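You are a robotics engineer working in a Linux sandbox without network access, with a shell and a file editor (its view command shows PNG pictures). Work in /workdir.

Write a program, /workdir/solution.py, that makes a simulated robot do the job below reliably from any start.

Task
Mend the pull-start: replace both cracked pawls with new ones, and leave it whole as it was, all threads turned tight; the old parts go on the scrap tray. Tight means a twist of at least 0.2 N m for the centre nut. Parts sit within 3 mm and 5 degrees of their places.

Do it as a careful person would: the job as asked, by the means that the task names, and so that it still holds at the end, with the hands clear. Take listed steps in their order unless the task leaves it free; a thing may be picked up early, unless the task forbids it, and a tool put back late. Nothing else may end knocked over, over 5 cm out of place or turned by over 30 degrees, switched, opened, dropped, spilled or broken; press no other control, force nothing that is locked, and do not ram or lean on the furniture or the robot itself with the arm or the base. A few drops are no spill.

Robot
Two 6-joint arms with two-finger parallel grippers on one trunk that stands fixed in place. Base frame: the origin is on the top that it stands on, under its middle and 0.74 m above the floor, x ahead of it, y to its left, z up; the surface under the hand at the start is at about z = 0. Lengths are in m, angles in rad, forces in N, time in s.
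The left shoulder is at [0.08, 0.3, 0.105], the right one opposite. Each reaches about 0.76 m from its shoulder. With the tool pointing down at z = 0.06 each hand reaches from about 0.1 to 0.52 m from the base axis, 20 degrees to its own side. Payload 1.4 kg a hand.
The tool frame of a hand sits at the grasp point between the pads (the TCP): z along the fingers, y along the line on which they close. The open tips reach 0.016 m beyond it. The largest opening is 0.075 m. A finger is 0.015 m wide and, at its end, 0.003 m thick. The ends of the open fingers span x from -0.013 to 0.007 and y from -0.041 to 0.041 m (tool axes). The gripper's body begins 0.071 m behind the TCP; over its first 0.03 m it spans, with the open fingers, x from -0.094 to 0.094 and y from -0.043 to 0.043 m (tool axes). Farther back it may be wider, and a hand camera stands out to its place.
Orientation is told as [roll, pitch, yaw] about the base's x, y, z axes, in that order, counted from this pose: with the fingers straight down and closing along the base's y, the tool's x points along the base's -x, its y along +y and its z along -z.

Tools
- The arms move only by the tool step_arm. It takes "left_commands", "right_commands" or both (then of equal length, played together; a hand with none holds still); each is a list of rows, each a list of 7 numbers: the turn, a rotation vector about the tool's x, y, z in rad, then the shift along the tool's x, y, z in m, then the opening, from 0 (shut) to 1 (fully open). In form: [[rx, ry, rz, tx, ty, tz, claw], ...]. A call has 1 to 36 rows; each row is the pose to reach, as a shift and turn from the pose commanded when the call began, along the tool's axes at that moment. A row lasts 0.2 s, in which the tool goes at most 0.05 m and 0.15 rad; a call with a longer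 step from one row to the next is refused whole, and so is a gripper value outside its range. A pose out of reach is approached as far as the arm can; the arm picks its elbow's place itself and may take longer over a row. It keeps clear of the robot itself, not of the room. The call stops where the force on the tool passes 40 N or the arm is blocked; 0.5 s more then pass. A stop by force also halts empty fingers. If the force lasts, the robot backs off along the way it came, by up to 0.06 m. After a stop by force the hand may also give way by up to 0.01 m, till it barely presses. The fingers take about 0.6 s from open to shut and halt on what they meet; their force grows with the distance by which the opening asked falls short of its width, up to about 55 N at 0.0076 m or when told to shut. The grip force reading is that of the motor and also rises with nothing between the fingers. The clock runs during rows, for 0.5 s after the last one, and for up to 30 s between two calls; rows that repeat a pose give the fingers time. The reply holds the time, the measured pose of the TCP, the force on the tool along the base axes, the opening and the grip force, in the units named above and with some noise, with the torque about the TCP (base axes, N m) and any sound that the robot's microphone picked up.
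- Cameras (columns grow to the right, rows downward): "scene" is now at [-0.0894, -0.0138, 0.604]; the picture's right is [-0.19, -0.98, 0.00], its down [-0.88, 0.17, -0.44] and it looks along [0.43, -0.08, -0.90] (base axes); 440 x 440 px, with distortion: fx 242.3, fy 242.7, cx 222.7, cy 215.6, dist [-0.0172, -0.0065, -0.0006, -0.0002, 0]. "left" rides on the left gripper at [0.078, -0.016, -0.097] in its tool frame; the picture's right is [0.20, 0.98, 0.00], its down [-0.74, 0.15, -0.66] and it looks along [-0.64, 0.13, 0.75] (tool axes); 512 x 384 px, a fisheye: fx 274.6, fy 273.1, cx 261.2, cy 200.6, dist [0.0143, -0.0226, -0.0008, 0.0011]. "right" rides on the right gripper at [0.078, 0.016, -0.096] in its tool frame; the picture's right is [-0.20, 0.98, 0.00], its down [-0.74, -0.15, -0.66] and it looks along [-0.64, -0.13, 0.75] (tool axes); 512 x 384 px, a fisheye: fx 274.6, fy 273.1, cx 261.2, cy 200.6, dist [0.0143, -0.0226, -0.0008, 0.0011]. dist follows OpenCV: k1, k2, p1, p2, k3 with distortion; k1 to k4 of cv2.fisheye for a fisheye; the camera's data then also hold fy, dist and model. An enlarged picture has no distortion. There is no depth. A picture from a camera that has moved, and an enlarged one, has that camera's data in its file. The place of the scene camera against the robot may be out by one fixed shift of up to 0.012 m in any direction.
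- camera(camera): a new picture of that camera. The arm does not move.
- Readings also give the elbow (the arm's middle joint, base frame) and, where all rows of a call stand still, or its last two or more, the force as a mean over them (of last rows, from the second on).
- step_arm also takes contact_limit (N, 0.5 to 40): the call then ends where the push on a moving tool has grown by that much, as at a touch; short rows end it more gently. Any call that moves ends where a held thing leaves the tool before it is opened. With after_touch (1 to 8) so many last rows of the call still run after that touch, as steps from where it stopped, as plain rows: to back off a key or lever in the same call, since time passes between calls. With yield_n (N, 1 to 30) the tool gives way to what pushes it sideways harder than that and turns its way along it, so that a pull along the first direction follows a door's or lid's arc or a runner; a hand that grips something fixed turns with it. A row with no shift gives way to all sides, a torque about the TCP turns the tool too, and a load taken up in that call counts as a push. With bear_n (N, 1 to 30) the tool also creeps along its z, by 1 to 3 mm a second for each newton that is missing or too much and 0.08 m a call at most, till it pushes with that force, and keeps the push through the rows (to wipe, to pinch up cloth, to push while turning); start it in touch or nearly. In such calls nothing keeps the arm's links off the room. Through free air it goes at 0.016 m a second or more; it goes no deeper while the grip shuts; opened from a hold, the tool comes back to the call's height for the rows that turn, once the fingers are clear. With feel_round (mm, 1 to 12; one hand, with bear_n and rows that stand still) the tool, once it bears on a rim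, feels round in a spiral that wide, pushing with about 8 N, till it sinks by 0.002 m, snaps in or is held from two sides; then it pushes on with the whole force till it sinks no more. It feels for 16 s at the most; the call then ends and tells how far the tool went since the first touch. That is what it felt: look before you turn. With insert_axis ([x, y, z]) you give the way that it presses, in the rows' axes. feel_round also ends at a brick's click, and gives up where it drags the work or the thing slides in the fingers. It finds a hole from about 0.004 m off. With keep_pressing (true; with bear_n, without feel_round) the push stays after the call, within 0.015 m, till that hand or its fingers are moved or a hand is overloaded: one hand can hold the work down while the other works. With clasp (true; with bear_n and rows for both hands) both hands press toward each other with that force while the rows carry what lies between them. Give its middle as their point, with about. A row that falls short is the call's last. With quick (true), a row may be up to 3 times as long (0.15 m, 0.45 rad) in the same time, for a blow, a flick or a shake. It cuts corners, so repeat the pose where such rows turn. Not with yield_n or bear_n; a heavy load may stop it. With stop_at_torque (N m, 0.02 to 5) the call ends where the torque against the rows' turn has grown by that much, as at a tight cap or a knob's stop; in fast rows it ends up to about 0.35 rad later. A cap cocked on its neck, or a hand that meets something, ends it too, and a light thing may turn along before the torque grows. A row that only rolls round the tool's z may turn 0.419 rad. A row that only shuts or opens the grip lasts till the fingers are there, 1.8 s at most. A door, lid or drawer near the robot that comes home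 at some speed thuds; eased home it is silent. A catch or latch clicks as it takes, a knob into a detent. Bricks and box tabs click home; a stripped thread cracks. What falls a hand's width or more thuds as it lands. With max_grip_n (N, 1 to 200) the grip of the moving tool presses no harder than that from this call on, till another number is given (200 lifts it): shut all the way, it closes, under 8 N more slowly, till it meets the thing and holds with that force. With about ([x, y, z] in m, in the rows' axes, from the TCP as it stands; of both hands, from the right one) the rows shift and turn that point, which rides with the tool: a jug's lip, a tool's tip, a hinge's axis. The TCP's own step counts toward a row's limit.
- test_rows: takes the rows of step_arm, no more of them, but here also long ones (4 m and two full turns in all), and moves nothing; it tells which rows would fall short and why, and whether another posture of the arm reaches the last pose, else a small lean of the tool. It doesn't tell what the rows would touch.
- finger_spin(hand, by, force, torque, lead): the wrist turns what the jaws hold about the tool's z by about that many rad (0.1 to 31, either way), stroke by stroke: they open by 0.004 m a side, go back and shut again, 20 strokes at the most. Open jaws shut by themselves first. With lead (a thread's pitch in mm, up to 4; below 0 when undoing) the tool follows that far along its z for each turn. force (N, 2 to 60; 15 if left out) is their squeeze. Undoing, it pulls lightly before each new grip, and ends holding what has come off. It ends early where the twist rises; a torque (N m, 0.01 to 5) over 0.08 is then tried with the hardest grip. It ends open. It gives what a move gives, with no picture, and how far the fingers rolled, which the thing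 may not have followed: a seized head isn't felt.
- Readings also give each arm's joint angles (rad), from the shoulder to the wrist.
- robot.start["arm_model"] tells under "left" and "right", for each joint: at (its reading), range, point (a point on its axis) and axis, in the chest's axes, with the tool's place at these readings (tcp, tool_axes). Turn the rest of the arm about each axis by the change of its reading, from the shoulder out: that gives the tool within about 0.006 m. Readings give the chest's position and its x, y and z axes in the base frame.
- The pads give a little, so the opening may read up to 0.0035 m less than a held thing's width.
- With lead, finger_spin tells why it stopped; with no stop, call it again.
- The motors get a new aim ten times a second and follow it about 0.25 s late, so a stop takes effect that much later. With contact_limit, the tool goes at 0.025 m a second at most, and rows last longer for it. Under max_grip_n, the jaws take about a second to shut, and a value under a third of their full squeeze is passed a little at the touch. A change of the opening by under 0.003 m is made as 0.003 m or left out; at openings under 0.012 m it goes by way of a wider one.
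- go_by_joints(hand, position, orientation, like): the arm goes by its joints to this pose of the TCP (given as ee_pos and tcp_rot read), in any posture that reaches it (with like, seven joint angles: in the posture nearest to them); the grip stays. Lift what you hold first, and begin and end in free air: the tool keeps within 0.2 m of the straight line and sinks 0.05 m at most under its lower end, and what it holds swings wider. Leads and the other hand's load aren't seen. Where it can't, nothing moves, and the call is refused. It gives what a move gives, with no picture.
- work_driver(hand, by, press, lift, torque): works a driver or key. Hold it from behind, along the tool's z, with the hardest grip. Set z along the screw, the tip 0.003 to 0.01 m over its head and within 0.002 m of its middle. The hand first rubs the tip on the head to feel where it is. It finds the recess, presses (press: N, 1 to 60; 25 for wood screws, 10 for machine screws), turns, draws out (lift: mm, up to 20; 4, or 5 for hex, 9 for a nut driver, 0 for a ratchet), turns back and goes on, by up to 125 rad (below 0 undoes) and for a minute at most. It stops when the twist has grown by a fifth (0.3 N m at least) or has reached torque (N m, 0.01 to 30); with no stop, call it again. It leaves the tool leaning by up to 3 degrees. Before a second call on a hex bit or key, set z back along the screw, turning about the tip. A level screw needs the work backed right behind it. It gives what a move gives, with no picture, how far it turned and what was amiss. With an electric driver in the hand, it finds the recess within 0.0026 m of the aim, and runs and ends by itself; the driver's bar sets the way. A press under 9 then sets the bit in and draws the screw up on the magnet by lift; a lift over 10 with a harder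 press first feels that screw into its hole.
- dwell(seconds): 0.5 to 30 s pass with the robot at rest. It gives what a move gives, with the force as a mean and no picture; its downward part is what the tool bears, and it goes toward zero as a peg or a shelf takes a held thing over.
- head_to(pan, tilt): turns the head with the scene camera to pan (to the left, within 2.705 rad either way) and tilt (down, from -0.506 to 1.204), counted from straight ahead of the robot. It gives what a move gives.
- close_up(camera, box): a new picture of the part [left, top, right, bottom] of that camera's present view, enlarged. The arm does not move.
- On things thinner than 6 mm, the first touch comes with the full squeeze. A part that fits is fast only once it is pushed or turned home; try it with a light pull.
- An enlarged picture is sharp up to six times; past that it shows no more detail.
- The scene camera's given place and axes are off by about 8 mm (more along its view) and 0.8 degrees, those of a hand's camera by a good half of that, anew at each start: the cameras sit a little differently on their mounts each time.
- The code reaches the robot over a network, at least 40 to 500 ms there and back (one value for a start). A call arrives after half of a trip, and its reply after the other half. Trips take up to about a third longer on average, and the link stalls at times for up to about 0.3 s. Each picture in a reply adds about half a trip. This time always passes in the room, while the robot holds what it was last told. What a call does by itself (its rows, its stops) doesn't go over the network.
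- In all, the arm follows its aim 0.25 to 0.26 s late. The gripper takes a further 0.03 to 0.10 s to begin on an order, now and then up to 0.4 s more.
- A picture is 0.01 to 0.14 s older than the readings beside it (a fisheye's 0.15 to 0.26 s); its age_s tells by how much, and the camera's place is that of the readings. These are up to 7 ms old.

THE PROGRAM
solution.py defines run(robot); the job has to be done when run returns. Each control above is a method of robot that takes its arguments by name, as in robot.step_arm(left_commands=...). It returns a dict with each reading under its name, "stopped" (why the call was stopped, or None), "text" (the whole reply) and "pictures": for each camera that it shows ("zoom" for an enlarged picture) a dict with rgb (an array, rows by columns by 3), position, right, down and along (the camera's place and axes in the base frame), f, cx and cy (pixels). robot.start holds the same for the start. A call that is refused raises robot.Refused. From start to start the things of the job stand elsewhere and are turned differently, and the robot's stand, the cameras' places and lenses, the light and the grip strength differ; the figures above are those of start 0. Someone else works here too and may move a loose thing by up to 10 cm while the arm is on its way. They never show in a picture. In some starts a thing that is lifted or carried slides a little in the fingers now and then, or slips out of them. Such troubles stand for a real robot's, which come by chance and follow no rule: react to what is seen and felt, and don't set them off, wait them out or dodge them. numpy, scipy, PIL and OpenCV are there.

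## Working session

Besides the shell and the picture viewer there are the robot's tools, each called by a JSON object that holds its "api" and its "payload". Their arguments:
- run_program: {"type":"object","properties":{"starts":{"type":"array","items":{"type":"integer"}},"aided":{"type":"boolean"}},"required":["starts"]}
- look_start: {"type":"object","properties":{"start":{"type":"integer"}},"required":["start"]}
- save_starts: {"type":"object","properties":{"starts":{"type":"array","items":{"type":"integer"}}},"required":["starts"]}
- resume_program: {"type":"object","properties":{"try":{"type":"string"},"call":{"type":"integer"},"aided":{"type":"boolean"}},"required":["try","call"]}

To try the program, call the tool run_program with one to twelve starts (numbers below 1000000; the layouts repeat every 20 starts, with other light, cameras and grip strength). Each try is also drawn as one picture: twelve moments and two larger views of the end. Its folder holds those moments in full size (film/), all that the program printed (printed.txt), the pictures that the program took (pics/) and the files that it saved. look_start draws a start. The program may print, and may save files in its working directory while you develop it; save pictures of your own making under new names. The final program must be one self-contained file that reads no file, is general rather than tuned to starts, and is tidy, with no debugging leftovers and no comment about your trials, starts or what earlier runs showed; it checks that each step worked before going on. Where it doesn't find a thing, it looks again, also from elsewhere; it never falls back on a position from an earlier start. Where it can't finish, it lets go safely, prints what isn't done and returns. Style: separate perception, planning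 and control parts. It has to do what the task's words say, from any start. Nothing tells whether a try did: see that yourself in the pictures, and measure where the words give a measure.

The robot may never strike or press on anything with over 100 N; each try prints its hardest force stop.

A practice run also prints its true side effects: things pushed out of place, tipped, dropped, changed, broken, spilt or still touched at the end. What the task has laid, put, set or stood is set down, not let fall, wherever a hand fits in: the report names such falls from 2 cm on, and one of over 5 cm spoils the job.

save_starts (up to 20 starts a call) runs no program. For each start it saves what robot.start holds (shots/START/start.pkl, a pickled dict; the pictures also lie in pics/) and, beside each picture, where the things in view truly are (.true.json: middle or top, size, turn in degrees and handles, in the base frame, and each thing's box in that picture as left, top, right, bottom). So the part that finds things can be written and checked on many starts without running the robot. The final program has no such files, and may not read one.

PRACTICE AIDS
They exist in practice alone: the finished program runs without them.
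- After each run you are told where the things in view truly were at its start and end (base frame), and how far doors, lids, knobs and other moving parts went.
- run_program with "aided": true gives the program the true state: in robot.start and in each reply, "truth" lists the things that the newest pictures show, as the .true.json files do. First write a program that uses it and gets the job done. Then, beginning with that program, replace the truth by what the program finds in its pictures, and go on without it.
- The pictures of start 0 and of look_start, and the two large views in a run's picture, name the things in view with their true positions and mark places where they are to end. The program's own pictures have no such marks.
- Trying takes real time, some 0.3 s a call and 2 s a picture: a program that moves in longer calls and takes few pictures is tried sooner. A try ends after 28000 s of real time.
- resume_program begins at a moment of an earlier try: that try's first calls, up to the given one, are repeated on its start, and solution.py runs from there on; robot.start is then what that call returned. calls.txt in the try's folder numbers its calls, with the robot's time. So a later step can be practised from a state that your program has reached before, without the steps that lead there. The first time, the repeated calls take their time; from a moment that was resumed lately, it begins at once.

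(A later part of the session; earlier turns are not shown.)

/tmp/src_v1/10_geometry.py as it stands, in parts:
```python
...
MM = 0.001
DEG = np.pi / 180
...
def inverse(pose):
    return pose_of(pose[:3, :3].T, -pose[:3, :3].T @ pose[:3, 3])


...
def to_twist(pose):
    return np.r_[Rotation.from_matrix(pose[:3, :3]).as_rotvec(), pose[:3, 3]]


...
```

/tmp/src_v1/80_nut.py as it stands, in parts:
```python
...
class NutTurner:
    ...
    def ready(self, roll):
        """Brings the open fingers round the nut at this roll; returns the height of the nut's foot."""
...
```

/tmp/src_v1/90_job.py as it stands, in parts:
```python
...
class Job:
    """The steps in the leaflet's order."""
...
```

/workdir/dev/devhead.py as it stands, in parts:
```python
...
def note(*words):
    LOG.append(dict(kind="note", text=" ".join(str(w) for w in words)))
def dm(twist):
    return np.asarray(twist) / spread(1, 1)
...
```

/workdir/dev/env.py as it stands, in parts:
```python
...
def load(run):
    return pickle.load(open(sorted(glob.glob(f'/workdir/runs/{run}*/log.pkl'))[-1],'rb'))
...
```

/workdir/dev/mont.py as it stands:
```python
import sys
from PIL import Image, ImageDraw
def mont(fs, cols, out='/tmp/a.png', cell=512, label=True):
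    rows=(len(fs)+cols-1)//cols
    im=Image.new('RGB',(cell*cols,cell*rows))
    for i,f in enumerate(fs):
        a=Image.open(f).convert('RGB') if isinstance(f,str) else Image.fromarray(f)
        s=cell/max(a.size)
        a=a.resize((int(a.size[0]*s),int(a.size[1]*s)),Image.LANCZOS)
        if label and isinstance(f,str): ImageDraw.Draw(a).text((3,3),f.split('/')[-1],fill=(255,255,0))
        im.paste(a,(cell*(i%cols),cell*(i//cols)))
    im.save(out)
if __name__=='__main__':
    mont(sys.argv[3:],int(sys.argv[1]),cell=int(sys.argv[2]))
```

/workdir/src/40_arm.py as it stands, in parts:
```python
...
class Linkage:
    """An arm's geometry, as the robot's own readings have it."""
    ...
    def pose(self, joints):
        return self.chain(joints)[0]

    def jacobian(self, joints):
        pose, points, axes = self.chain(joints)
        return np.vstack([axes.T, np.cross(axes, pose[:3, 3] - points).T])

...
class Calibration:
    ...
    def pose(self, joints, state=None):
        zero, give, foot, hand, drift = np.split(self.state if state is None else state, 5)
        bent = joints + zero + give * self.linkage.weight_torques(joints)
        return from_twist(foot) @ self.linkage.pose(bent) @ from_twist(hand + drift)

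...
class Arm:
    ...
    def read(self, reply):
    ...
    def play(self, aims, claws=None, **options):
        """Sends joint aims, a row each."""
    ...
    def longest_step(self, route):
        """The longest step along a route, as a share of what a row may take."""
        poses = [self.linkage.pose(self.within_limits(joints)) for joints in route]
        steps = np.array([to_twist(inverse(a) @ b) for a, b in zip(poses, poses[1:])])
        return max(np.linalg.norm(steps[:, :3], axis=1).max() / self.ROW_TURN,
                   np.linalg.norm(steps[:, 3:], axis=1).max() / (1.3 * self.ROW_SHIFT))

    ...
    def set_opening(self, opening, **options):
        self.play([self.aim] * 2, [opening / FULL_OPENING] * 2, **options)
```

```bash
cd /workdir && cat runs/009_start0/printed.txt | cut -c1-600 | head -30; sed -n '1,5p;330,345p' runs/009_start0/calls.txt | cut -c1-200; sed -n 264,305p runs/009_start0/notes.txt | cut -c1-170; python3 - <<'E'
exec(open('/workdir/dev/env.py').read())
L=load('009_start0')['log']
T=[e for e in L if e['kind']=='truth']
print(len(T)); 
for t in T[-1]['truth']: print(t)
for e in T:
    if e['call']>325 and e['call']<470:
        d={t['name']:t for t in e['truth']}
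        print(e['call'],[(k,np.round(d[k]['centre'],4).tolist(),d[k]['yaw']) for k in ('pull-start','centre nut','friction washer') if k in d])
E
```

```text
Could not tighten the nut: after several tries, it did not succeed.
Not done: tighten the nut.
1 2.7 s step_arm
2 5.5 s step_arm
3 5.7 s camera
4 6.1 s close_up
5 6.5 s camera
330 538.5 s close_up
331 543.8 s step_arm
332 544.0 s camera
333 544.4 s close_up
334 546.3 s step_arm
335 546.5 s camera
336 547.0 s close_up
337 548.5 s step_arm
338 554.1 s step_arm
339 557.9 s step_arm
340 558.1 s camera
341 558.5 s close_up
342 560.2 s step_arm
343 561.5 s step_arm
344 564.9 s step_arm
345 568.7 s step_arm
   nut at [ 0.11  0.06  0.11 -0.36 71.76] 0.98 housing [-0.72 -1.25  0.29]
   home 0 [-0.04 -0.38  0.1  -0.15 -0.68 -0.52]
TEXT 398 stopped in row 22 (left hand): the torque grew by the amount asked; the commanded pose is now the measured one []
stroke -1 0.1 False roll -1 F [ 0.5  0.5 -0.6] M [-0.01  0.01 -0.02] 26.4 stopped in row 22 (left hand): the torque grew by the amount asked; the commanded pose is now th
   tighten 0.04 lag -0.032 F [ 2.1 -2.7  6.1] M [ 0.03 -0.01  0.13] None
   tighten 0.065 lag -0.029 F [ 0.2 -2.4  4.5] M [ 0.09 -0.08  0.13] None
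   tighten 0.09 lag -0.033 F [ 0.1 -1.2  4.8] M [ 0.06 -0.11  0.16] None
   tighten 0.115 lag -0.038 F [-0.6 -1.8  5.2] M [ 0.02 -0.12  0.13] None
   tighten 0.14 lag -0.042 F [ 0.6 -2.   6.1] M [ 0.04 -0.15  0.14] None
   tighten 0.165 lag -0.042 F [-0.2 -1.7  5.1] M [ 0.03 -0.04  0.18] None
   tighten 0.19 lag -0.037 F [-0.1 -2.6  4.6] M [ 0.03 -0.13  0.16] None
   tighten 0.215 lag -0.04 F [ 0.6 -1.9  5.6] M [ 0.01 -0.11  0.18] None
   tighten 0.24 lag -0.034 F [-0.1 -1.7  4.3] M [ 0.02 -0.15  0.12] None
   tighten 0.265 lag -0.038 F [-1.  -1.9  5.6] M [ 0.02 -0.08  0.17] None
   tighten 0.29 lag -0.039 F [ 0.  -1.5  5.3] M [-0.01 -0.05  0.16] None
   tighten 0.315 lag -0.037 F [-0.7 -2.   4.6] M [-0.01  0.01  0.14] None
   tighten 0.34 lag -0.037 F [-1.2 -0.6  4.1] M [-0.01 -0.14  0.15] None
rim left 11.7 161 0.8 [ 0.05 -0.02  0.11 10.43  3.53 -0.16]
   nut at [ 0.07 -0.03  0.05 -0.45 71.65] 1.0 housing [-0.6   5.39  9.03]
rim left 1.4 161 0.84 [ 0.06 -0.01  0.   -0.35 -0.08  0.19]
   nut at [ 0.14 -0.02  0.1  -0.39 71.38] 0.97 housing [-0.6   5.39  9.03]
   home 1 [-0.03 -0.14  0.65 -0.38 -0.45  0.83]
TEXT 421 stopped in row 3 (left hand): the torque grew by the amount asked; the commanded pose is now the measured one []
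stroke -1 0.1 False roll 112 F [ 1.4 -1.3  0.8] M [-0.05 -0.09 -0.14] 27.1 stopped in row 3 (left hand): the torque grew by the amount asked; the commanded pose is now th
   tighten 0.04 lag -0.034 F [ 2.3 -0.4  6.6] M [0.1  0.14 0.1 ] None
   tighten 0.065 lag -0.046 F [ 1.8 -0.6  6.8] M [0.15 0.19 0.16] None
   tighten 0.09 lag -0.041 F [ 0.2 -0.7  4.9] M [0.12 0.21 0.16] None
   tighten 0.115 lag -0.044 F [ 1.3 -1.   5.2] M [0.15 0.14 0.18] None
   tighten 0.14 lag -0.044 F [ 1.6 -1.6  5.3] M [0.17 0.24 0.17] None
   tighten 0.165 lag -0.04 F [ 2.6 -2.1  4.9] M [0.18 0.23 0.13] None
   tighten 0.19 lag -0.054 F [ 0.7 -0.7  3.3] M [0.06 0.16 0.18] None
   tighten 0.215 lag -0.052 F [ 1.2 -0.3  3.7] M [0.06 0.22 0.16] None
   tighten 0.24 lag -0.052 F [1.6 0.4 3.5] M [0.07 0.2  0.16] None
   tighten 0.265 lag -0.046 F [ 1.5 -1.1  4. ] M [0.12 0.19 0.19] None
   tighten 0.29 lag -0.05 F [ 1.6 -0.8  3.7] M [0.17 0.18 0.13] None
   tighten 0.315 lag -0.05 F [ 1.9 -1.8  4.5] M [0.09 0.18 0.13] None
   tighten 0.34 lag -0.058 F [ 2.1 -1.2  4. ] M [0.06 0.16 0.15] None
rim left 12.9 147 0.79 [ 0.06  0.07  1.51 -2.26 -5.96  0.11]
   nut at [ 0.11 -0.08  0.11 -0.41 71.41] 0.95 housing [ 0.91 -1.01  8.39]
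   home 4 [-0.2   0.08  0.41 -0.44  0.65  0.17]
TEXT 445 stopped in row 16 (left hand): the torque grew by the amount asked; the commanded pose is now the measured one []
stroke -1 0.1 False roll 37 F [ 1.5 -0.6  0.4] M [-0.08 -0.01 -0.12] 26.4 stopped in row 16 (left hand): the torque grew by the amount asked; the commanded pose is now th
684
{'name': 'white pawl', 'centre': [0.298, 0.167, 0.047], 'size': [0.041, 0.013, 0.012], 'yaw': 58.0, 'tilt': 0, 'foot_top_z': [0.041, 0.053]}
{'name': 'white pawl', 'centre': [0.235, 0.156, 0.047], 'size': [0.041, 0.013, 0.012], 'yaw': -122.0, 'tilt': 0, 'foot_top_z': [0.041, 0.053]}
{'name': 'pawl retainer', 'centre': [0.267, 0.162, 0.059], 'size': [0.064, 0.064, 0.012], 'yaw': 75.0, 'tilt': 0, 'foot_top_z': [0.053, 0.065]}
{'name': 'friction washer', 'centre': [0.267, 0.162, 0.068], 'size': [0.028, 0.027, 0.007], 'yaw': 82.0, 'tilt': 0, 'foot_top_z': [0.065, 0.072]}
{'name': 'centre nut', 'centre': [0.267, 0.162, 0.079], 'size': [0.028, 0.027, 0.014], 'yaw': 116.0, 'tilt': 0, 'foot_top_z': [0.072, 0.086]}
{'name': 'cracked pawl', 'centre': [0.41, -0.075, 0.021], 'size': [0.041, 0.013, 0.012], 'yaw': -147.0, 'tilt': 0, 'foot_top_z': [0.015, 0.027]}
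{'name': 'cracked pawl', 'centre': [0.401, -0.124, 0.021], 'size': [0.041, 0.013, 0.012], 'yaw': -11.0, 'tilt': 0, 'foot_top_z': [0.015, 0.027]}
{'name': 'scrap tray', 'centre': [0.405, -0.101, 0.024], 'size': [0.12, 0.09, 0.026], 'yaw': -102.0, 'tilt': 0, 'foot_top_z': [0.011, 0.037]}
{'name': 'blue t-shirt', 'centre': [0.326, -0.417, 0.05], 'corners': [[0.208, -0.463, 0.013], [0.413, -0.503, 0.071], [0.428, -0.321, 0.019], [0.231, -0.336, 0.009]], 'top_z': 0.145, 'own_corners': [[0.369, -0.318, 0.006], [0.35, -0.35, 0.005], [0.286, -0.32, 0.034], [0.301, -0.32, 0.008]], 'lies_open': 0.12, 'neck': [0.305, -0.475, 0.082]}
{'name': 'washing basket', 'centre': [0.32, -0.42, 0.045], 'size': [0.3, 0.23, 0.09], 'yaw': 0.0, 'tilt': 0, 'foot_top_z': [0.0, 0.09]}
{'name': 'pull-start', 'centre': [0.242, 0.169, 0.046], 'size': [0.162, 0.204, 0.071], 'yaw': 74.0, 'tilt': 0, 'foot_top_z': [0.011, 0.082]}
{'name': 'pull-start job board', 'centre': [0.3, 0.1, 0.005], 'size': [0.72, 0.31, 0.01], 'yaw': -90.0, 'tilt': 0, 'foot_top_z': [0.0, 0.011]}
{'name': 'pull-start leaflet', 'centre': [0.576, 0.096, 0.133], 'size': [0.42, 0.193, 0.265], 'yaw': -89.0, 'tilt': 0, 'foot_top_z': [0.0, 0.265]}
326 [('pull-start', [0.29, 0.104, 0.046], -88.0), ('centre nut', [0.264, 0.103, 0.086], -23.0), ('friction washer', [0.264, 0.103, 0.068], -79.0)]
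327 [('pull-start', [0.29, 0.104, 0.046], -88.0), ('centre nut', [0.264, 0.103, 0.086], -23.0), ('friction washer', [0.264, 0.103, 0.068], -79.0)]
328 [('pull-start', [0.29, 0.104, 0.046], -88.0), ('centre nut', [0.264, 0.103, 0.086], -23.0), ('friction washer', [0.264, 0.103, 0.068], -79.0)]
329 [('pull-start', [0.29, 0.104, 0.046], -88.0), ('centre nut', [0.264, 0.103, 0.086], -23.0), ('friction washer', [0.264, 0.103, 0.068], -79.0)]
330 [('pull-start', [0.29, 0.104, 0.046], -88.0), ('centre nut', [0.264, 0.103, 0.086], -23.0), ('friction washer', [0.264, 0.103, 0.068], -79.0)]
331 [('pull-start', [0.29, 0.104, 0.046], -88.0), ('centre nut', [0.264, 0.103, 0.086], -23.0), ('friction washer', [0.264, 0.103, 0.068], -79.0)]
332 [('pull-start', [0.29, 0.104, 0.046], -88.0), ('centre nut', [0.264, 0.103, 0.086], -23.0), ('friction washer', [0.264, 0.103, 0.068], -79.0)]
333 [('pull-start', [0.29, 0.104, 0.046], -88.0), ('centre nut', [0.264, 0.103, 0.086], -23.0), ('friction washer', [0.264, 0.103, 0.068], -79.0)]
334 [('pull-start', [0.29, 0.104, 0.046], -88.0), ('centre nut', [0.264, 0.103, 0.086], -23.0), ('friction washer', [0.264, 0.103, 0.068], -79.0)]
335 [('pull-start', [0.29, 0.104, 0.046], -88.0), ('centre nut', [0.264, 0.103, 0.086], -23.0), ('friction washer', [0.264, 0.103, 0.068], -79.0)]
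336 [('pull-start', [0.29, 0.104, 0.046], -88.0), ('centre nut', [0.264, 0.103, 0.086], -23.0), ('friction washer', [0.264, 0.103, 0.068], -79.0)]
337 [('pull-start', [0.29, 0.104, 0.046], -88.0), ('centre nut', [0.264, 0.103, 0.086], -23.0), ('friction washer', [0.264, 0.103, 0.068], -79.0)]
338 [('pull-start', [0.29, 0.104, 0.046], -88.0), ('centre nut', [0.264, 0.103, 0.086], 107.0), ('friction washer', [0.264, 0.103, 0.068], -79.0)]
339 [('pull-start', [0.29, 0.104, 0.046], -88.0), ('centre nut', [0.264, 0.103, 0.086], 107.0), ('friction washer', [0.264, 0.103, 0.068], -79.0)]
340 [('pull-start', [0.29, 0.104, 0.046], -88.0), ('centre nut', [0.264, 0.103, 0.086], 107.0), ('friction washer', [0.264, 0.103, 0.068], -79.0)]
341 [('pull-start', [0.29, 0.104, 0.046], -88.0), ('centre nut', [0.264, 0.103, 0.086], 107.0), ('friction washer', [0.264, 0.103, 0.068], -79.0)]
342 [('pull-start', [0.29, 0.104, 0.046], -88.0), ('centre nut', [0.264, 0.103, 0.086], 107.0), ('friction washer', [0.264, 0.103, 0.068], -79.0)]
343 [('pull-start', [0.29, 0.104, 0.046], -88.0), ('centre nut', [0.264, 0.103, 0.086], 107.0), ('friction washer', [0.264, 0.103, 0.068], -79.0)]
344 [('pull-start', [0.29, 0.103, 0.046], -89.0), ('centre nut', [0.264, 0.103, 0.085], -123.0), ('friction washer', [0.264, 0.102, 0.068], -80.0)]
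345 [('pull-start', [0.29, 0.103, 0.046], -89.0), ('centre nut', [0.264, 0.103, 0.085], -123.0), ('friction washer', [0.264, 0.102, 0.068], -80.0)]
346 [('pull-start', [0.29, 0.103, 0.046], -89.0), ('centre nut', [0.264, 0.103, 0.085], -123.0), ('friction washer', [0.264, 0.102, 0.068], -80.0)]
347 [('pull-start', [0.29, 0.103, 0.046], -89.0), ('centre nut', [0.264, 0.103, 0.085], -123.0), ('friction washer', [0.264, 0.102, 0.068], -80.0)]
348 [('pull-start', [0.29, 0.103, 0.046], -89.0), ('centre nut', [0.264, 0.103, 0.085], -123.0), ('friction washer', [0.264, 0.102, 0.068], -80.0)]
349 [('pull-start', [0.29, 0.103, 0.046], -89.0), ('centre nut', [0.264, 0.103, 0.085], -122.0), ('friction washer', [0.264, 0.102, 0.068], -80.0)]
350 [('pull-start', [0.29, 0.103, 0.046], -89.0), ('centre nut', [0.264, 0.103, 0.084], 9.0), ('friction washer', [0.264, 0.102, 0.068], -80.0)]
351 [('pull-start', [0.29, 0.103, 0.046], -89.0), ('centre nut', [0.264, 0.103, 0.084], 9.0), ('friction washer', [0.264, 0.102, 0.068], -80.0)]
352 [('pull-start', [0.29, 0.103, 0.046], -89.0), ('centre nut', [0.264, 0.103, 0.084], 9.0), ('friction washer', [0.264, 0.102, 0.068], -80.0)]
353 [('pull-start', [0.29, 0.103, 0.046], -89.0), ('centre nut', [0.264, 0.103, 0.084], 9.0), ('friction washer', [0.264, 0.102, 0.068], -80.0)]
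354 [('pull-start', [0.29, 0.103, 0.046], -89.0), ('centre nut', [0.264, 0.103, 0.084], 9.0), ('friction washer', [0.264, 0.102, 0.068], -80.0)]
355 [('pull-start', [0.29, 0.103, 0.046], -89.0), ('centre nut', [0.264, 0.103, 0.084], 9.0), ('friction washer', [0.264, 0.102, 0.068], -80.0)]
356 [('pull-start', [0.29, 0.103, 0.046], -89.0), ('centre nut', [0.264, 0.103, 0.083], 139.0), ('friction washer', [0.264, 0.102, 0.068], -80.0)]
357 [('pull-start', [0.29, 0.103, 0.046], -89.0), ('centre nut', [0.264, 0.103, 0.083], 139.0), ('friction washer', [0.264, 0.102, 0.068], -80.0)]
358 [('pull-start', [0.29, 0.103, 0.046], -89.0), ('centre nut', [0.264, 0.103, 0.083], 139.0), ('friction washer', [0.264, 0.102, 0.068], -80.0)]
359 [('pull-start', [0.29, 0.103, 0.046], -89.0), ('centre nut', [0.264, 0.103, 0.083], 139.0), ('friction washer', [0.264, 0.102, 0.068], -80.0)]
360 [('pull-start', [0.29, 0.103, 0.046], -89.0), ('centre nut', [0.264, 0.103, 0.083], 139.0), ('friction washer', [0.264, 0.102, 0.068], -80.0)]
361 [('pull-start', [0.29, 0.103, 0.046], -89.0), ('centre nut', [0.264, 0.103, 0.083], 139.0), ('friction washer', [0.264, 0.102, 0.068], -80.0)]
362 [('pull-start', [0.29, 0.103, 0.046], -89.0), ('centre nut', [0.264, 0.103, 0.083], 139.0), ('friction washer', [0.264, 0.102, 0.068], -80.0)]
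363 [('pull-start', [0.29, 0.103, 0.046], -89.0), ('centre nut', [0.264, 0.103, 0.083], 139.0), ('friction washer', [0.264, 0.102, 0.068], -80.0)]
364 [('pull-start', [0.29, 0.103, 0.046], -89.0), ('centre nut', [0.264, 0.103, 0.082], -87.0), ('friction washer', [0.264, 0.102, 0.068], -80.0)]
365 [('pull-start', [0.29, 0.103, 0.046], -89.0), ('centre nut', [0.264, 0.103, 0.082], -87.0), ('friction washer', [0.264, 0.102, 0.068], -80.0)]
366 [('pull-start', [0.29, 0.103, 0.046], -89.0), ('centre nut', [0.264, 0.103, 0.082], -87.0), ('friction washer', [0.264, 0.102, 0.068], -80.0)]
367 [('pull-start', [0.29, 0.103, 0.046], -89.0), ('centre nut', [0.264, 0.103, 0.082], -87.0), ('friction washer', [0.264, 0.102, 0.068], -80.0)]
368 [('pull-start', [0.29, 0.103, 0.046], -89.0), ('centre nut', [0.264, 0.103, 0.082], -87.0), ('friction washer', [0.264, 0.102, 0.068], -80.0)]
369 [('pull-start', [0.29, 0.103, 0.046], -89.0), ('centre nut', [0.264, 0.103, 0.082], -87.0), ('friction washer', [0.264, 0.102, 0.068], -80.0)]
370 [('pull-start', [0.29, 0.103, 0.046], -89.0), ('centre nut', [0.264, 0.103, 0.082], -87.0), ('friction washer', [0.264, 0.102, 0.068], -80.0)]
371 [('pull-start', [0.291, 0.103, 0.046], -89.0), ('centre nut', [0.265, 0.102, 0.082], -87.0), ('friction washer', [0.265, 0.102, 0.068], -80.0)]
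372 [('pull-start', [0.291, 0.103, 0.046], -89.0), ('centre nut', [0.265, 0.102, 0.082], 44.0), ('friction washer', [0.265, 0.102, 0.068], -80.0)]
373 [('pull-start', [0.291, 0.103, 0.046], -89.0), ('centre nut', [0.265, 0.102, 0.082], 44.0), ('friction washer', [0.265, 0.102, 0.068], -80.0)]
374 [('pull-start', [0.291, 0.103, 0.046], -89.0), ('centre nut', [0.265, 0.102, 0.082], 44.0), ('friction washer', [0.265, 0.102, 0.068], -80.0)]
375 [('pull-start', [0.291, 0.103, 0.046], -89.0), ('centre nut', [0.265, 0.102, 0.082], 44.0), ('friction washer', [0.265, 0.102, 0.068], -80.0)]
376 [('pull-start', [0.291, 0.103, 0.046], -89.0), ('centre nut', [0.265, 0.102, 0.082], 44.0), ('friction washer', [0.265, 0.102, 0.068], -80.0)]
377 [('pull-start', [0.29, 0.103, 0.046], -89.0), ('centre nut', [0.264, 0.102, 0.082], 44.0), ('friction washer', [0.264, 0.102, 0.068], -80.0)]
378 [('pull-start', [0.291, 0.102, 0.046], -90.0), ('centre nut', [0.265, 0.102, 0.081], -156.0), ('friction washer', [0.265, 0.101, 0.068], -81.0)]
379 [('pull-start', [0.291, 0.102, 0.046], -90.0), ('centre nut', [0.265, 0.102, 0.081], 172.0), ('friction washer', [0.265, 0.101, 0.068], -81.0)]
380 [('pull-start', [0.291, 0.102, 0.046], -90.0), ('centre nut', [0.265, 0.102, 0.081], 172.0), ('friction washer', [0.265, 0.101, 0.068], -81.0)]
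381 [('pull-start', [0.291, 0.102, 0.046], -90.0), ('centre nut', [0.265, 0.102, 0.081], 172.0), ('friction washer', [0.265, 0.101, 0.068], -81.0)]
382 [('pull-start', [0.291, 0.102, 0.046], -90.0), ('centre nut', [0.265, 0.102, 0.081], 172.0), ('friction washer', [0.265, 0.101, 0.068], -81.0)]
383 [('pull-start', [0.291, 0.102, 0.046], -90.0), ('centre nut', [0.265, 0.102, 0.081], 172.0), ('friction washer', [0.265, 0.101, 0.068], -81.0)]
384 [('pull-start', [0.29, 0.102, 0.046], -90.0), ('centre nut', [0.264, 0.102, 0.081], 172.0), ('friction washer', [0.264, 0.102, 0.068], -81.0)]
385 [('pull-start', [0.291, 0.102, 0.046], -90.0), ('centre nut', [0.265, 0.102, 0.08], -21.0), ('friction washer', [0.265, 0.101, 0.068], -81.0)]
386 [('pull-start', [0.291, 0.102, 0.046], -90.0), ('centre nut', [0.265, 0.102, 0.08], -52.0), ('friction washer', [0.265, 0.101, 0.068], -81.0)]
387 [('pull-start', [0.291, 0.102, 0.046], -90.0), ('centre nut', [0.265, 0.102, 0.08], -53.0), ('friction washer', [0.265, 0.101, 0.068], -81.0)]
388 [('pull-start', [0.291, 0.102, 0.046], -90.0), ('centre nut', [0.265, 0.102, 0.08], -53.0), ('friction washer', [0.265, 0.101, 0.068], -81.0)]
389 [('pull-start', [0.291, 0.102, 0.046], -90.0), ('centre nut', [0.265, 0.102, 0.08], -53.0), ('friction washer', [0.265, 0.101, 0.068], -81.0)]
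390 [('pull-start', [0.291, 0.102, 0.046], -90.0), ('centre nut', [0.265, 0.102, 0.08], -53.0), ('friction washer', [0.265, 0.101, 0.068], -81.0)]
391 [('pull-start', [0.291, 0.102, 0.046], -90.0), ('centre nut', [0.265, 0.102, 0.08], -53.0), ('friction washer', [0.265, 0.101, 0.068], -81.0)]
392 [('pull-start', [0.291, 0.101, 0.046], -90.0), ('centre nut', [0.265, 0.101, 0.079], 109.0), ('friction washer', [0.265, 0.101, 0.068], -81.0)]
393 [('pull-start', [0.291, 0.101, 0.046], -90.0), ('centre nut', [0.265, 0.101, 0.079], 79.0), ('friction washer', [0.265, 0.101, 0.068], -81.0)]
394 [('pull-start', [0.291, 0.101, 0.046], -90.0), ('centre nut', [0.265, 0.101, 0.079], 79.0), ('friction washer', [0.265, 0.101, 0.068], -81.0)]
395 [('pull-start', [0.291, 0.101, 0.046], -90.0), ('centre nut', [0.265, 0.101, 0.079], 79.0), ('friction washer', [0.265, 0.101, 0.068], -81.0)]
396 [('pull-start', [0.291, 0.101, 0.046], -90.0), ('centre nut', [0.265, 0.101, 0.079], 79.0), ('friction washer', [0.265, 0.101, 0.068], -81.0)]
397 [('pull-start', [0.291, 0.101, 0.046], -91.0), ('centre nut', [0.264, 0.101, 0.079], 79.0), ('friction washer', [0.265, 0.101, 0.068], -82.0)]
398 [('pull-start', [0.29, 0.097, 0.046], -99.0), ('centre nut', [0.264, 0.101, 0.079], -39.0), ('friction washer', [0.265, 0.101, 0.068], -90.0)]
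399 [('pull-start', [0.29, 0.097, 0.046], -99.0), ('centre nut', [0.264, 0.101, 0.079], -40.0), ('friction washer', [0.265, 0.101, 0.068], -90.0)]
400 [('pull-start', [0.29, 0.097, 0.046], -99.0), ('centre nut', [0.265, 0.102, 0.079], -41.0), ('friction washer', [0.265, 0.101, 0.068], -91.0)]
401 [('pull-start', [0.291, 0.097, 0.046], -100.0), ('centre nut', [0.265, 0.102, 0.079], -42.0), ('friction washer', [0.265, 0.102, 0.068], -91.0)]
402 [('pull-start', [0.291, 0.098, 0.046], -101.0), ('centre nut', [0.265, 0.102, 0.079], -44.0), ('friction washer', [0.265, 0.102, 0.068], -92.0)]
403 [('pull-start', [0.291, 0.098, 0.046], -101.0), ('centre nut', [0.266, 0.103, 0.079], -45.0), ('friction washer', [0.266, 0.103, 0.068], -93.0)]
404 [('pull-start', [0.291, 0.098, 0.046], -103.0), ('centre nut', [0.266, 0.104, 0.079], -46.0), ('friction washer', [0.266, 0.104, 0.068], -94.0)]
405 [('pull-start', [0.292, 0.098, 0.046], -104.0), ('centre nut', [0.267, 0.105, 0.079], -48.0), ('friction washer', [0.267, 0.104, 0.068], -95.0)]
406 [('pull-start', [0.292, 0.099, 0.046], -105.0), ('centre nut', [0.267, 0.105, 0.079], -49.0), ('friction washer', [0.267, 0.105, 0.068], -96.0)]
407 [('pull-start', [0.293, 0.099, 0.046], -107.0), ('centre nut', [0.268, 0.106, 0.079], -51.0), ('friction washer', [0.268, 0.106, 0.068], -98.0)]
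408 [('pull-start', [0.293, 0.099, 0.046], -107.0), ('centre nut', [0.269, 0.107, 0.079], -52.0), ('friction washer', [0.269, 0.106, 0.068], -99.0)]
409 [('pull-start', [0.294, 0.099, 0.046], -109.0), ('centre nut', [0.269, 0.107, 0.079], -54.0), ('friction washer', [0.269, 0.107, 0.068], -100.0)]
410 [('pull-start', [0.295, 0.099, 0.046], -110.0), ('centre nut', [0.27, 0.108, 0.079], -55.0), ('friction washer', [0.27, 0.108, 0.068], -101.0)]
411 [('pull-start', [0.295, 0.099, 0.046], -111.0), ('centre nut', [0.271, 0.109, 0.079], -57.0), ('friction washer', [0.271, 0.109, 0.068], -103.0)]
412 [('pull-start', [0.295, 0.099, 0.046], -111.0), ('centre nut', [0.271, 0.109, 0.079], -57.0), ('friction washer', [0.271, 0.109, 0.068], -103.0)]
413 [('pull-start', [0.295, 0.099, 0.046], -111.0), ('centre nut', [0.271, 0.109, 0.079], -57.0), ('friction washer', [0.271, 0.109, 0.068], -103.0)]
414 [('pull-start', [0.295, 0.099, 0.046], -111.0), ('centre nut', [0.271, 0.109, 0.079], -57.0), ('friction washer', [0.271, 0.109, 0.068], -103.0)]
415 [('pull-start', [0.295, 0.099, 0.046], -111.0), ('centre nut', [0.271, 0.109, 0.079], -57.0), ('friction washer', [0.271, 0.109, 0.068], -103.0)]
416 [('pull-start', [0.295, 0.099, 0.046], -111.0), ('centre nut', [0.271, 0.109, 0.079], -57.0), ('friction washer', [0.271, 0.109, 0.068], -103.0)]
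417 [('pull-start', [0.295, 0.099, 0.046], -111.0), ('centre nut', [0.271, 0.109, 0.079], -57.0), ('friction washer', [0.271, 0.109, 0.068], -103.0)]
418 [('pull-start', [0.295, 0.099, 0.046], -111.0), ('centre nut', [0.271, 0.109, 0.079], -57.0), ('friction washer', [0.271, 0.109, 0.068], -103.0)]
419 [('pull-start', [0.295, 0.099, 0.046], -111.0), ('centre nut', [0.271, 0.109, 0.079], -57.0), ('friction washer', [0.271, 0.109, 0.068], -103.0)]
420 [('pull-start', [0.295, 0.099, 0.046], -111.0), ('centre nut', [0.271, 0.109, 0.079], -57.0), ('friction washer', [0.271, 0.109, 0.068], -103.0)]
421 [('pull-start', [0.297, 0.098, 0.046], -115.0), ('centre nut', [0.273, 0.109, 0.079], -60.0), ('friction washer', [0.273, 0.108, 0.068], -106.0)]
422 [('pull-start', [0.297, 0.098, 0.046], -115.0), ('centre nut', [0.273, 0.109, 0.079], -60.0), ('friction washer', [0.273, 0.108, 0.068], -106.0)]
423 [('pull-start', [0.297, 0.098, 0.046], -115.0), ('centre nut', [0.273, 0.109, 0.079], -61.0), ('friction washer', [0.273, 0.108, 0.068], -106.0)]
424 [('pull-start', [0.296, 0.097, 0.046], -117.0), ('centre nut', [0.272, 0.108, 0.079], -62.0), ('friction washer', [0.272, 0.108, 0.068], -108.0)]
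425 [('pull-start', [0.295, 0.096, 0.046], -118.0), ('centre nut', [0.272, 0.108, 0.079], -63.0), ('friction washer', [0.272, 0.108, 0.068], -109.0)]
426 [('pull-start', [0.294, 0.095, 0.046], -119.0), ('centre nut', [0.271, 0.108, 0.079], -65.0), ('friction washer', [0.271, 0.107, 0.068], -110.0)]
427 [('pull-start', [0.293, 0.094, 0.046], -120.0), ('centre nut', [0.271, 0.107, 0.079], -66.0), ('friction washer', [0.271, 0.107, 0.068], -111.0)]
428 [('pull-start', [0.293, 0.094, 0.046], -120.0), ('centre nut', [0.27, 0.107, 0.079], -67.0), ('friction washer', [0.27, 0.107, 0.068], -112.0)]
429 [('pull-start', [0.292, 0.094, 0.046], -122.0), ('centre nut', [0.269, 0.108, 0.079], -68.0), ('friction washer', [0.269, 0.107, 0.068], -113.0)]
430 [('pull-start', [0.29, 0.094, 0.046], -123.0), ('centre nut', [0.269, 0.108, 0.079], -70.0), ('friction washer', [0.269, 0.107, 0.068], -114.0)]
431 [('pull-start', [0.289, 0.093, 0.046], -125.0), ('centre nut', [0.267, 0.108, 0.079], -71.0), ('friction washer', [0.267, 0.108, 0.068], -116.0)]
432 [('pull-start', [0.288, 0.093, 0.046], -126.0), ('centre nut', [0.267, 0.108, 0.079], -73.0), ('friction washer', [0.267, 0.108, 0.068], -117.0)]
433 [('pull-start', [0.286, 0.093, 0.046], -127.0), ('centre nut', [0.266, 0.108, 0.079], -74.0), ('friction washer', [0.266, 0.108, 0.068], -118.0)]
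434 [('pull-start', [0.286, 0.093, 0.046], -128.0), ('centre nut', [0.265, 0.109, 0.079], -75.0), ('friction washer', [0.265, 0.108, 0.068], -119.0)]
435 [('pull-start', [0.286, 0.093, 0.046], -128.0), ('centre nut', [0.265, 0.109, 0.079], -75.0), ('friction washer', [0.265, 0.108, 0.068], -119.0)]
436 [('pull-start', [0.286, 0.093, 0.046], -128.0), ('centre nut', [0.265, 0.109, 0.079], -75.0), ('friction washer', [0.265, 0.108, 0.068], -119.0)]
437 [('pull-start', [0.286, 0.093, 0.046], -128.0), ('centre nut', [0.265, 0.109, 0.079], -75.0), ('friction washer', [0.265, 0.108, 0.068], -119.0)]
438 [('pull-start', [0.286, 0.093, 0.046], -128.0), ('centre nut', [0.265, 0.109, 0.079], -75.0), ('friction washer', [0.265, 0.108, 0.068], -119.0)]
439 [('pull-start', [0.286, 0.093, 0.046], -128.0), ('centre nut', [0.265, 0.109, 0.079], -75.0), ('friction washer', [0.265, 0.108, 0.068], -119.0)]
440 [('pull-start', [0.286, 0.093, 0.046], -128.0), ('centre nut', [0.265, 0.109, 0.079], -75.0), ('friction washer', [0.265, 0.108, 0.068], -119.0)]
441 [('pull-start', [0.286, 0.093, 0.046], -128.0), ('centre nut', [0.265, 0.109, 0.079], -75.0), ('friction washer', [0.265, 0.108, 0.068], -119.0)]
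442 [('pull-start', [0.286, 0.093, 0.046], -128.0), ('centre nut', [0.265, 0.109, 0.079], -75.0), ('friction washer', [0.265, 0.108, 0.068], -119.0)]
443 [('pull-start', [0.286, 0.093, 0.046], -128.0), ('centre nut', [0.265, 0.109, 0.079], -75.0), ('friction washer', [0.265, 0.108, 0.068], -119.0)]
444 [('pull-start', [0.286, 0.093, 0.046], -128.0), ('centre nut', [0.265, 0.109, 0.079], -75.0), ('friction washer', [0.265, 0.108, 0.068], -119.0)]
445 [('pull-start', [0.255, 0.083, 0.046], 157.0), ('centre nut', [0.265, 0.107, 0.079], -150.0), ('friction washer', [0.265, 0.107, 0.068], 166.0)]
446 [('pull-start', [0.255, 0.083, 0.046], 157.0), ('centre nut', [0.265, 0.107, 0.079], -150.0), ('friction washer', [0.265, 0.107, 0.068], 166.0)]
447 [('pull-start', [0.255, 0.084, 0.046], 157.0), ('centre nut', [0.265, 0.108, 0.079], -151.0), ('friction washer', [0.264, 0.107, 0.068], 165.0)]
448 [('pull-start', [0.254, 0.084, 0.046], 156.0), ('centre nut', [0.265, 0.108, 0.079], -152.0), ('friction washer', [0.264, 0.108, 0.068], 164.0)]
449 [('pull-start', [0.254, 0.085, 0.046], 155.0), ('centre nut', [0.265, 0.108, 0.079], -153.0), ('friction washer', [0.264, 0.108, 0.068], 163.0)]
450 [('pull-start', [0.253, 0.086, 0.046], 153.0), ('centre nut', [0.264, 0.109, 0.079], -155.0), ('friction washer', [0.264, 0.109, 0.068], 162.0)]
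451 [('pull-start', [0.252, 0.087, 0.046], 152.0), ('centre nut', [0.264, 0.11, 0.079], -156.0), ('friction washer', [0.264, 0.11, 0.068], 161.0)]
452 [('pull-start', [0.252, 0.088, 0.046], 151.0), ('centre nut', [0.264, 0.111, 0.079], -157.0), ('friction washer', [0.264, 0.111, 0.068], 160.0)]
453 [('pull-start', [0.251, 0.089, 0.046], 150.0), ('centre nut', [0.264, 0.111, 0.079], -159.0), ('friction washer', [0.264, 0.111, 0.068], 159.0)]
454 [('pull-start', [0.251, 0.09, 0.046], 149.0), ('centre nut', [0.264, 0.112, 0.079], -160.0), ('friction washer', [0.264, 0.112, 0.068], 158.0)]
455 [('pull-start', [0.251, 0.092, 0.046], 147.0), ('centre nut', [0.265, 0.113, 0.079], -162.0), ('friction washer', [0.264, 0.113, 0.068], 156.0)]
456 [('pull-start', [0.25, 0.093, 0.046], 146.0), ('centre nut', [0.265, 0.114, 0.079], -163.0), ('friction washer', [0.264, 0.114, 0.068], 155.0)]
457 [('pull-start', [0.25, 0.094, 0.046], 145.0), ('centre nut', [0.265, 0.115, 0.079], -164.0), ('friction washer', [0.265, 0.115, 0.068], 154.0)]
458 [('pull-start', [0.25, 0.095, 0.046], 144.0), ('centre nut', [0.265, 0.116, 0.079], -165.0), ('friction washer', [0.265, 0.116, 0.068], 153.0)]
459 [('pull-start', [0.25, 0.095, 0.046], 144.0), ('centre nut', [0.265, 0.116, 0.079], -165.0), ('friction washer', [0.265, 0.116, 0.068], 153.0)]
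460 [('pull-start', [0.25, 0.095, 0.046], 144.0), ('centre nut', [0.265, 0.116, 0.079], -165.0), ('friction washer', [0.265, 0.116, 0.068], 153.0)]
461 [('pull-start', [0.25, 0.095, 0.046], 144.0), ('centre nut', [0.265, 0.116, 0.079], -165.0), ('friction washer', [0.265, 0.116, 0.068], 153.0)]
462 [('pull-start', [0.25, 0.095, 0.046], 144.0), ('centre nut', [0.265, 0.116, 0.079], -165.0), ('friction washer', [0.265, 0.116, 0.068], 153.0)]
463 [('pull-start', [0.25, 0.095, 0.046], 144.0), ('centre nut', [0.265, 0.116, 0.079], -165.0), ('friction washer', [0.265, 0.116, 0.068], 153.0)]
464 [('pull-start', [0.25, 0.095, 0.046], 144.0), ('centre nut', [0.265, 0.116, 0.079], -165.0), ('friction washer', [0.265, 0.116, 0.068], 153.0)]
465 [('pull-start', [0.25, 0.095, 0.046], 144.0), ('centre nut', [0.265, 0.116, 0.079], -165.0), ('friction washer', [0.265, 0.116, 0.068], 153.0)]
466 [('pull-start', [0.25, 0.095, 0.046], 144.0), ('centre nut', [0.265, 0.116, 0.079], -165.0), ('friction washer', [0.265, 0.116, 0.068], 153.0)]
467 [('pull-start', [0.258, 0.14, 0.046], 17.0), ('centre nut', [0.266, 0.115, 0.079], 67.0), ('friction washer', [0.266, 0.115, 0.068], 26.0)]
468 [('pull-start', [0.258, 0.14, 0.046], 17.0), ('centre nut', [0.266, 0.115, 0.079], 67.0), ('friction washer', [0.266, 0.115, 0.068], 26.0)]
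469 [('pull-start', [0.259, 0.14, 0.046], 17.0), ('centre nut', [0.266, 0.115, 0.079], 66.0), ('friction washer', [0.266, 0.116, 0.068], 25.0)]
```

```bash
cd /workdir && python3 - <<'E'
exec(open('/workdir/dev/env.py').read())
for run in ('009_start0','009_start2','009_start15','009_start5'):
    D=load(run); L=D['log']
    for side in ('left','right'):
        lk=Linkage(D['start'],side)
        X=[];Y=[]
        for e in L:
            if e['kind']=='play' and e['side']==side and not e['stopped']:
                J=lk.jacobian(e['q']); tau=J.T@np.r_[e['M'],e['F']]
                X.append(e['aims'][-1]-e['q']); Y.append(tau)
        X=np.array(X);Y=np.array(Y)
        if len(X)<10: continue
        out=[]
        for j in range(6):
            A=np.c_[X[:,j],np.ones(len(X))]; c=np.linalg.lstsq(A,Y[:,j],rcond=None)[0]
            out.append(f"{c[0]:.1f},{c[1]:.2f}±{np.std(A@c-Y[:,j]):.2f}(x{X[:,j].std():.3f})")
        print(run,side,len(X),*out)
E
```

```text
009_start0 left 441 -22.8,0.03±0.21(x0.003) -47.9,-0.31±0.52(x0.009) -68.9,-0.14±0.42(x0.010) -2.1,-0.06±0.28(x0.012) -11.2,-0.01±0.11(x0.006) -4.8,-0.01±0.06(x0.020)
009_start0 right 39 7.2,0.02±0.16(x0.002) 6.9,0.06±0.28(x0.004) -33.0,0.01±0.55(x0.005) -1.9,0.03±0.39(x0.004) -7.2,-0.02±0.08(x0.002) 0.8,0.00±0.05(x0.002)
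009_start2 left 409 -17.6,0.00±0.20(x0.003) -42.7,-0.32±0.40(x0.008) -73.1,-0.11±0.39(x0.009) -6.7,-0.12±0.26(x0.012) -11.0,-0.01±0.11(x0.007) -5.3,-0.00±0.06(x0.018)
009_start2 right 19 14.7,-0.02±0.22(x0.002) -13.1,-0.05±0.42(x0.005) -50.2,0.22±0.61(x0.005) 22.2,0.22±0.45(x0.004) -2.3,0.01±0.09(x0.003) -7.9,0.00±0.05(x0.002)
009_start15 left 372 -19.3,-0.01±0.19(x0.003) -45.5,-0.25±0.47(x0.009) -70.6,-0.06±0.46(x0.009) -1.6,-0.05±0.29(x0.011) -12.4,-0.01±0.12(x0.006) -5.0,-0.01±0.06(x0.017)
009_start5 left 384 -21.6,0.01±0.21(x0.003) -43.2,-0.28±0.51(x0.009) -76.9,-0.24±0.53(x0.009) 6.3,-0.03±0.35(x0.009) -11.5,-0.01±0.11(x0.007) -5.2,-0.00±0.07(x0.018)
009_start5 right 53 -24.4,0.01±0.19(x0.002) -12.2,0.04±0.33(x0.004) -40.0,0.07±0.56(x0.004) -9.9,0.07±0.42(x0.005) 18.6,-0.03±0.08(x0.002) -0.7,0.01±0.05(x0.002)
```

```bash
cd /workdir && cat > exp/press.py <<'E'
K = np.array([80, 80, 80, 10, 10, 5.0])
def tr(arm):
    d = {t['name']: t for t in arm.reply.get('truth', [])}
    h, n = d.get('pull-start'), d.get('centre nut')
    return (h and h['yaw'], n and n['yaw'], n and n['centre'])
def press(job):
    t = job.turner
    t.ready(40 * DEG)
    arm = t.hand.arm
    arm.set_opening(t.SHUT, max_grip_n=200)
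    arm.play([arm.joints + arm.neutral] * 4)
    q0, p0 = arm.joints.copy(), arm.pose
    J = arm.linkage.jacobian(q0)
    def go(F, T, rows=5):
        aim = q0 + arm.neutral + J.T @ np.array([0, 0, -T, 0, 0, -F]) / K
        aim[5] += arm.joints[5] - q0[5]
        a0 = arm.aim
        n = int(arm.longest_step([a0, aim]) * 3) + 1
        arm.play([a0 + (aim - a0) * (k + 1) / n for k in range(n)] + [aim] * rows)
        note("F", F, "T", T, "F", arm.force, "M", arm.moment, "dq", (arm.joints - q0) / DEG, "lag6", round((arm.aim - arm.joints)[5], 3), "dp", dm(to_twist(arm.pose @ inverse(p0)))[:3], (arm.pose[:3, 3] - p0[:3, 3]) / MM, round(arm.opening / MM, 1), tr(arm), arm.reply["stopped"])
    for F in (0, 5, 10, 15, 20, 25):
        go(F, 0)
    y0 = tr(arm)[0]
    for T in np.arange(0.05, 0.9, 0.05):
        go(25, round(T, 2))
        if abs(tr(arm)[0] - y0) > 5: break
    go(25, 0); y0 = tr(arm)[0]
    for T in np.arange(0.05, 0.9, 0.05):
        go(25, -round(T, 2))
        if abs(tr(arm)[0] - y0) > 5 or arm.joints[5] - q0[5] > 1 or arm.joints[5] - q0[5] < -1: break
    go(25, 0); go(12, 0); go(0, 0)
Job.steps = lambda job: [("stock", job.take_stock), ("press", lambda: press(job))]
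E
python3 dev/build.py exp/press.py
```

```text
1988 lines
```

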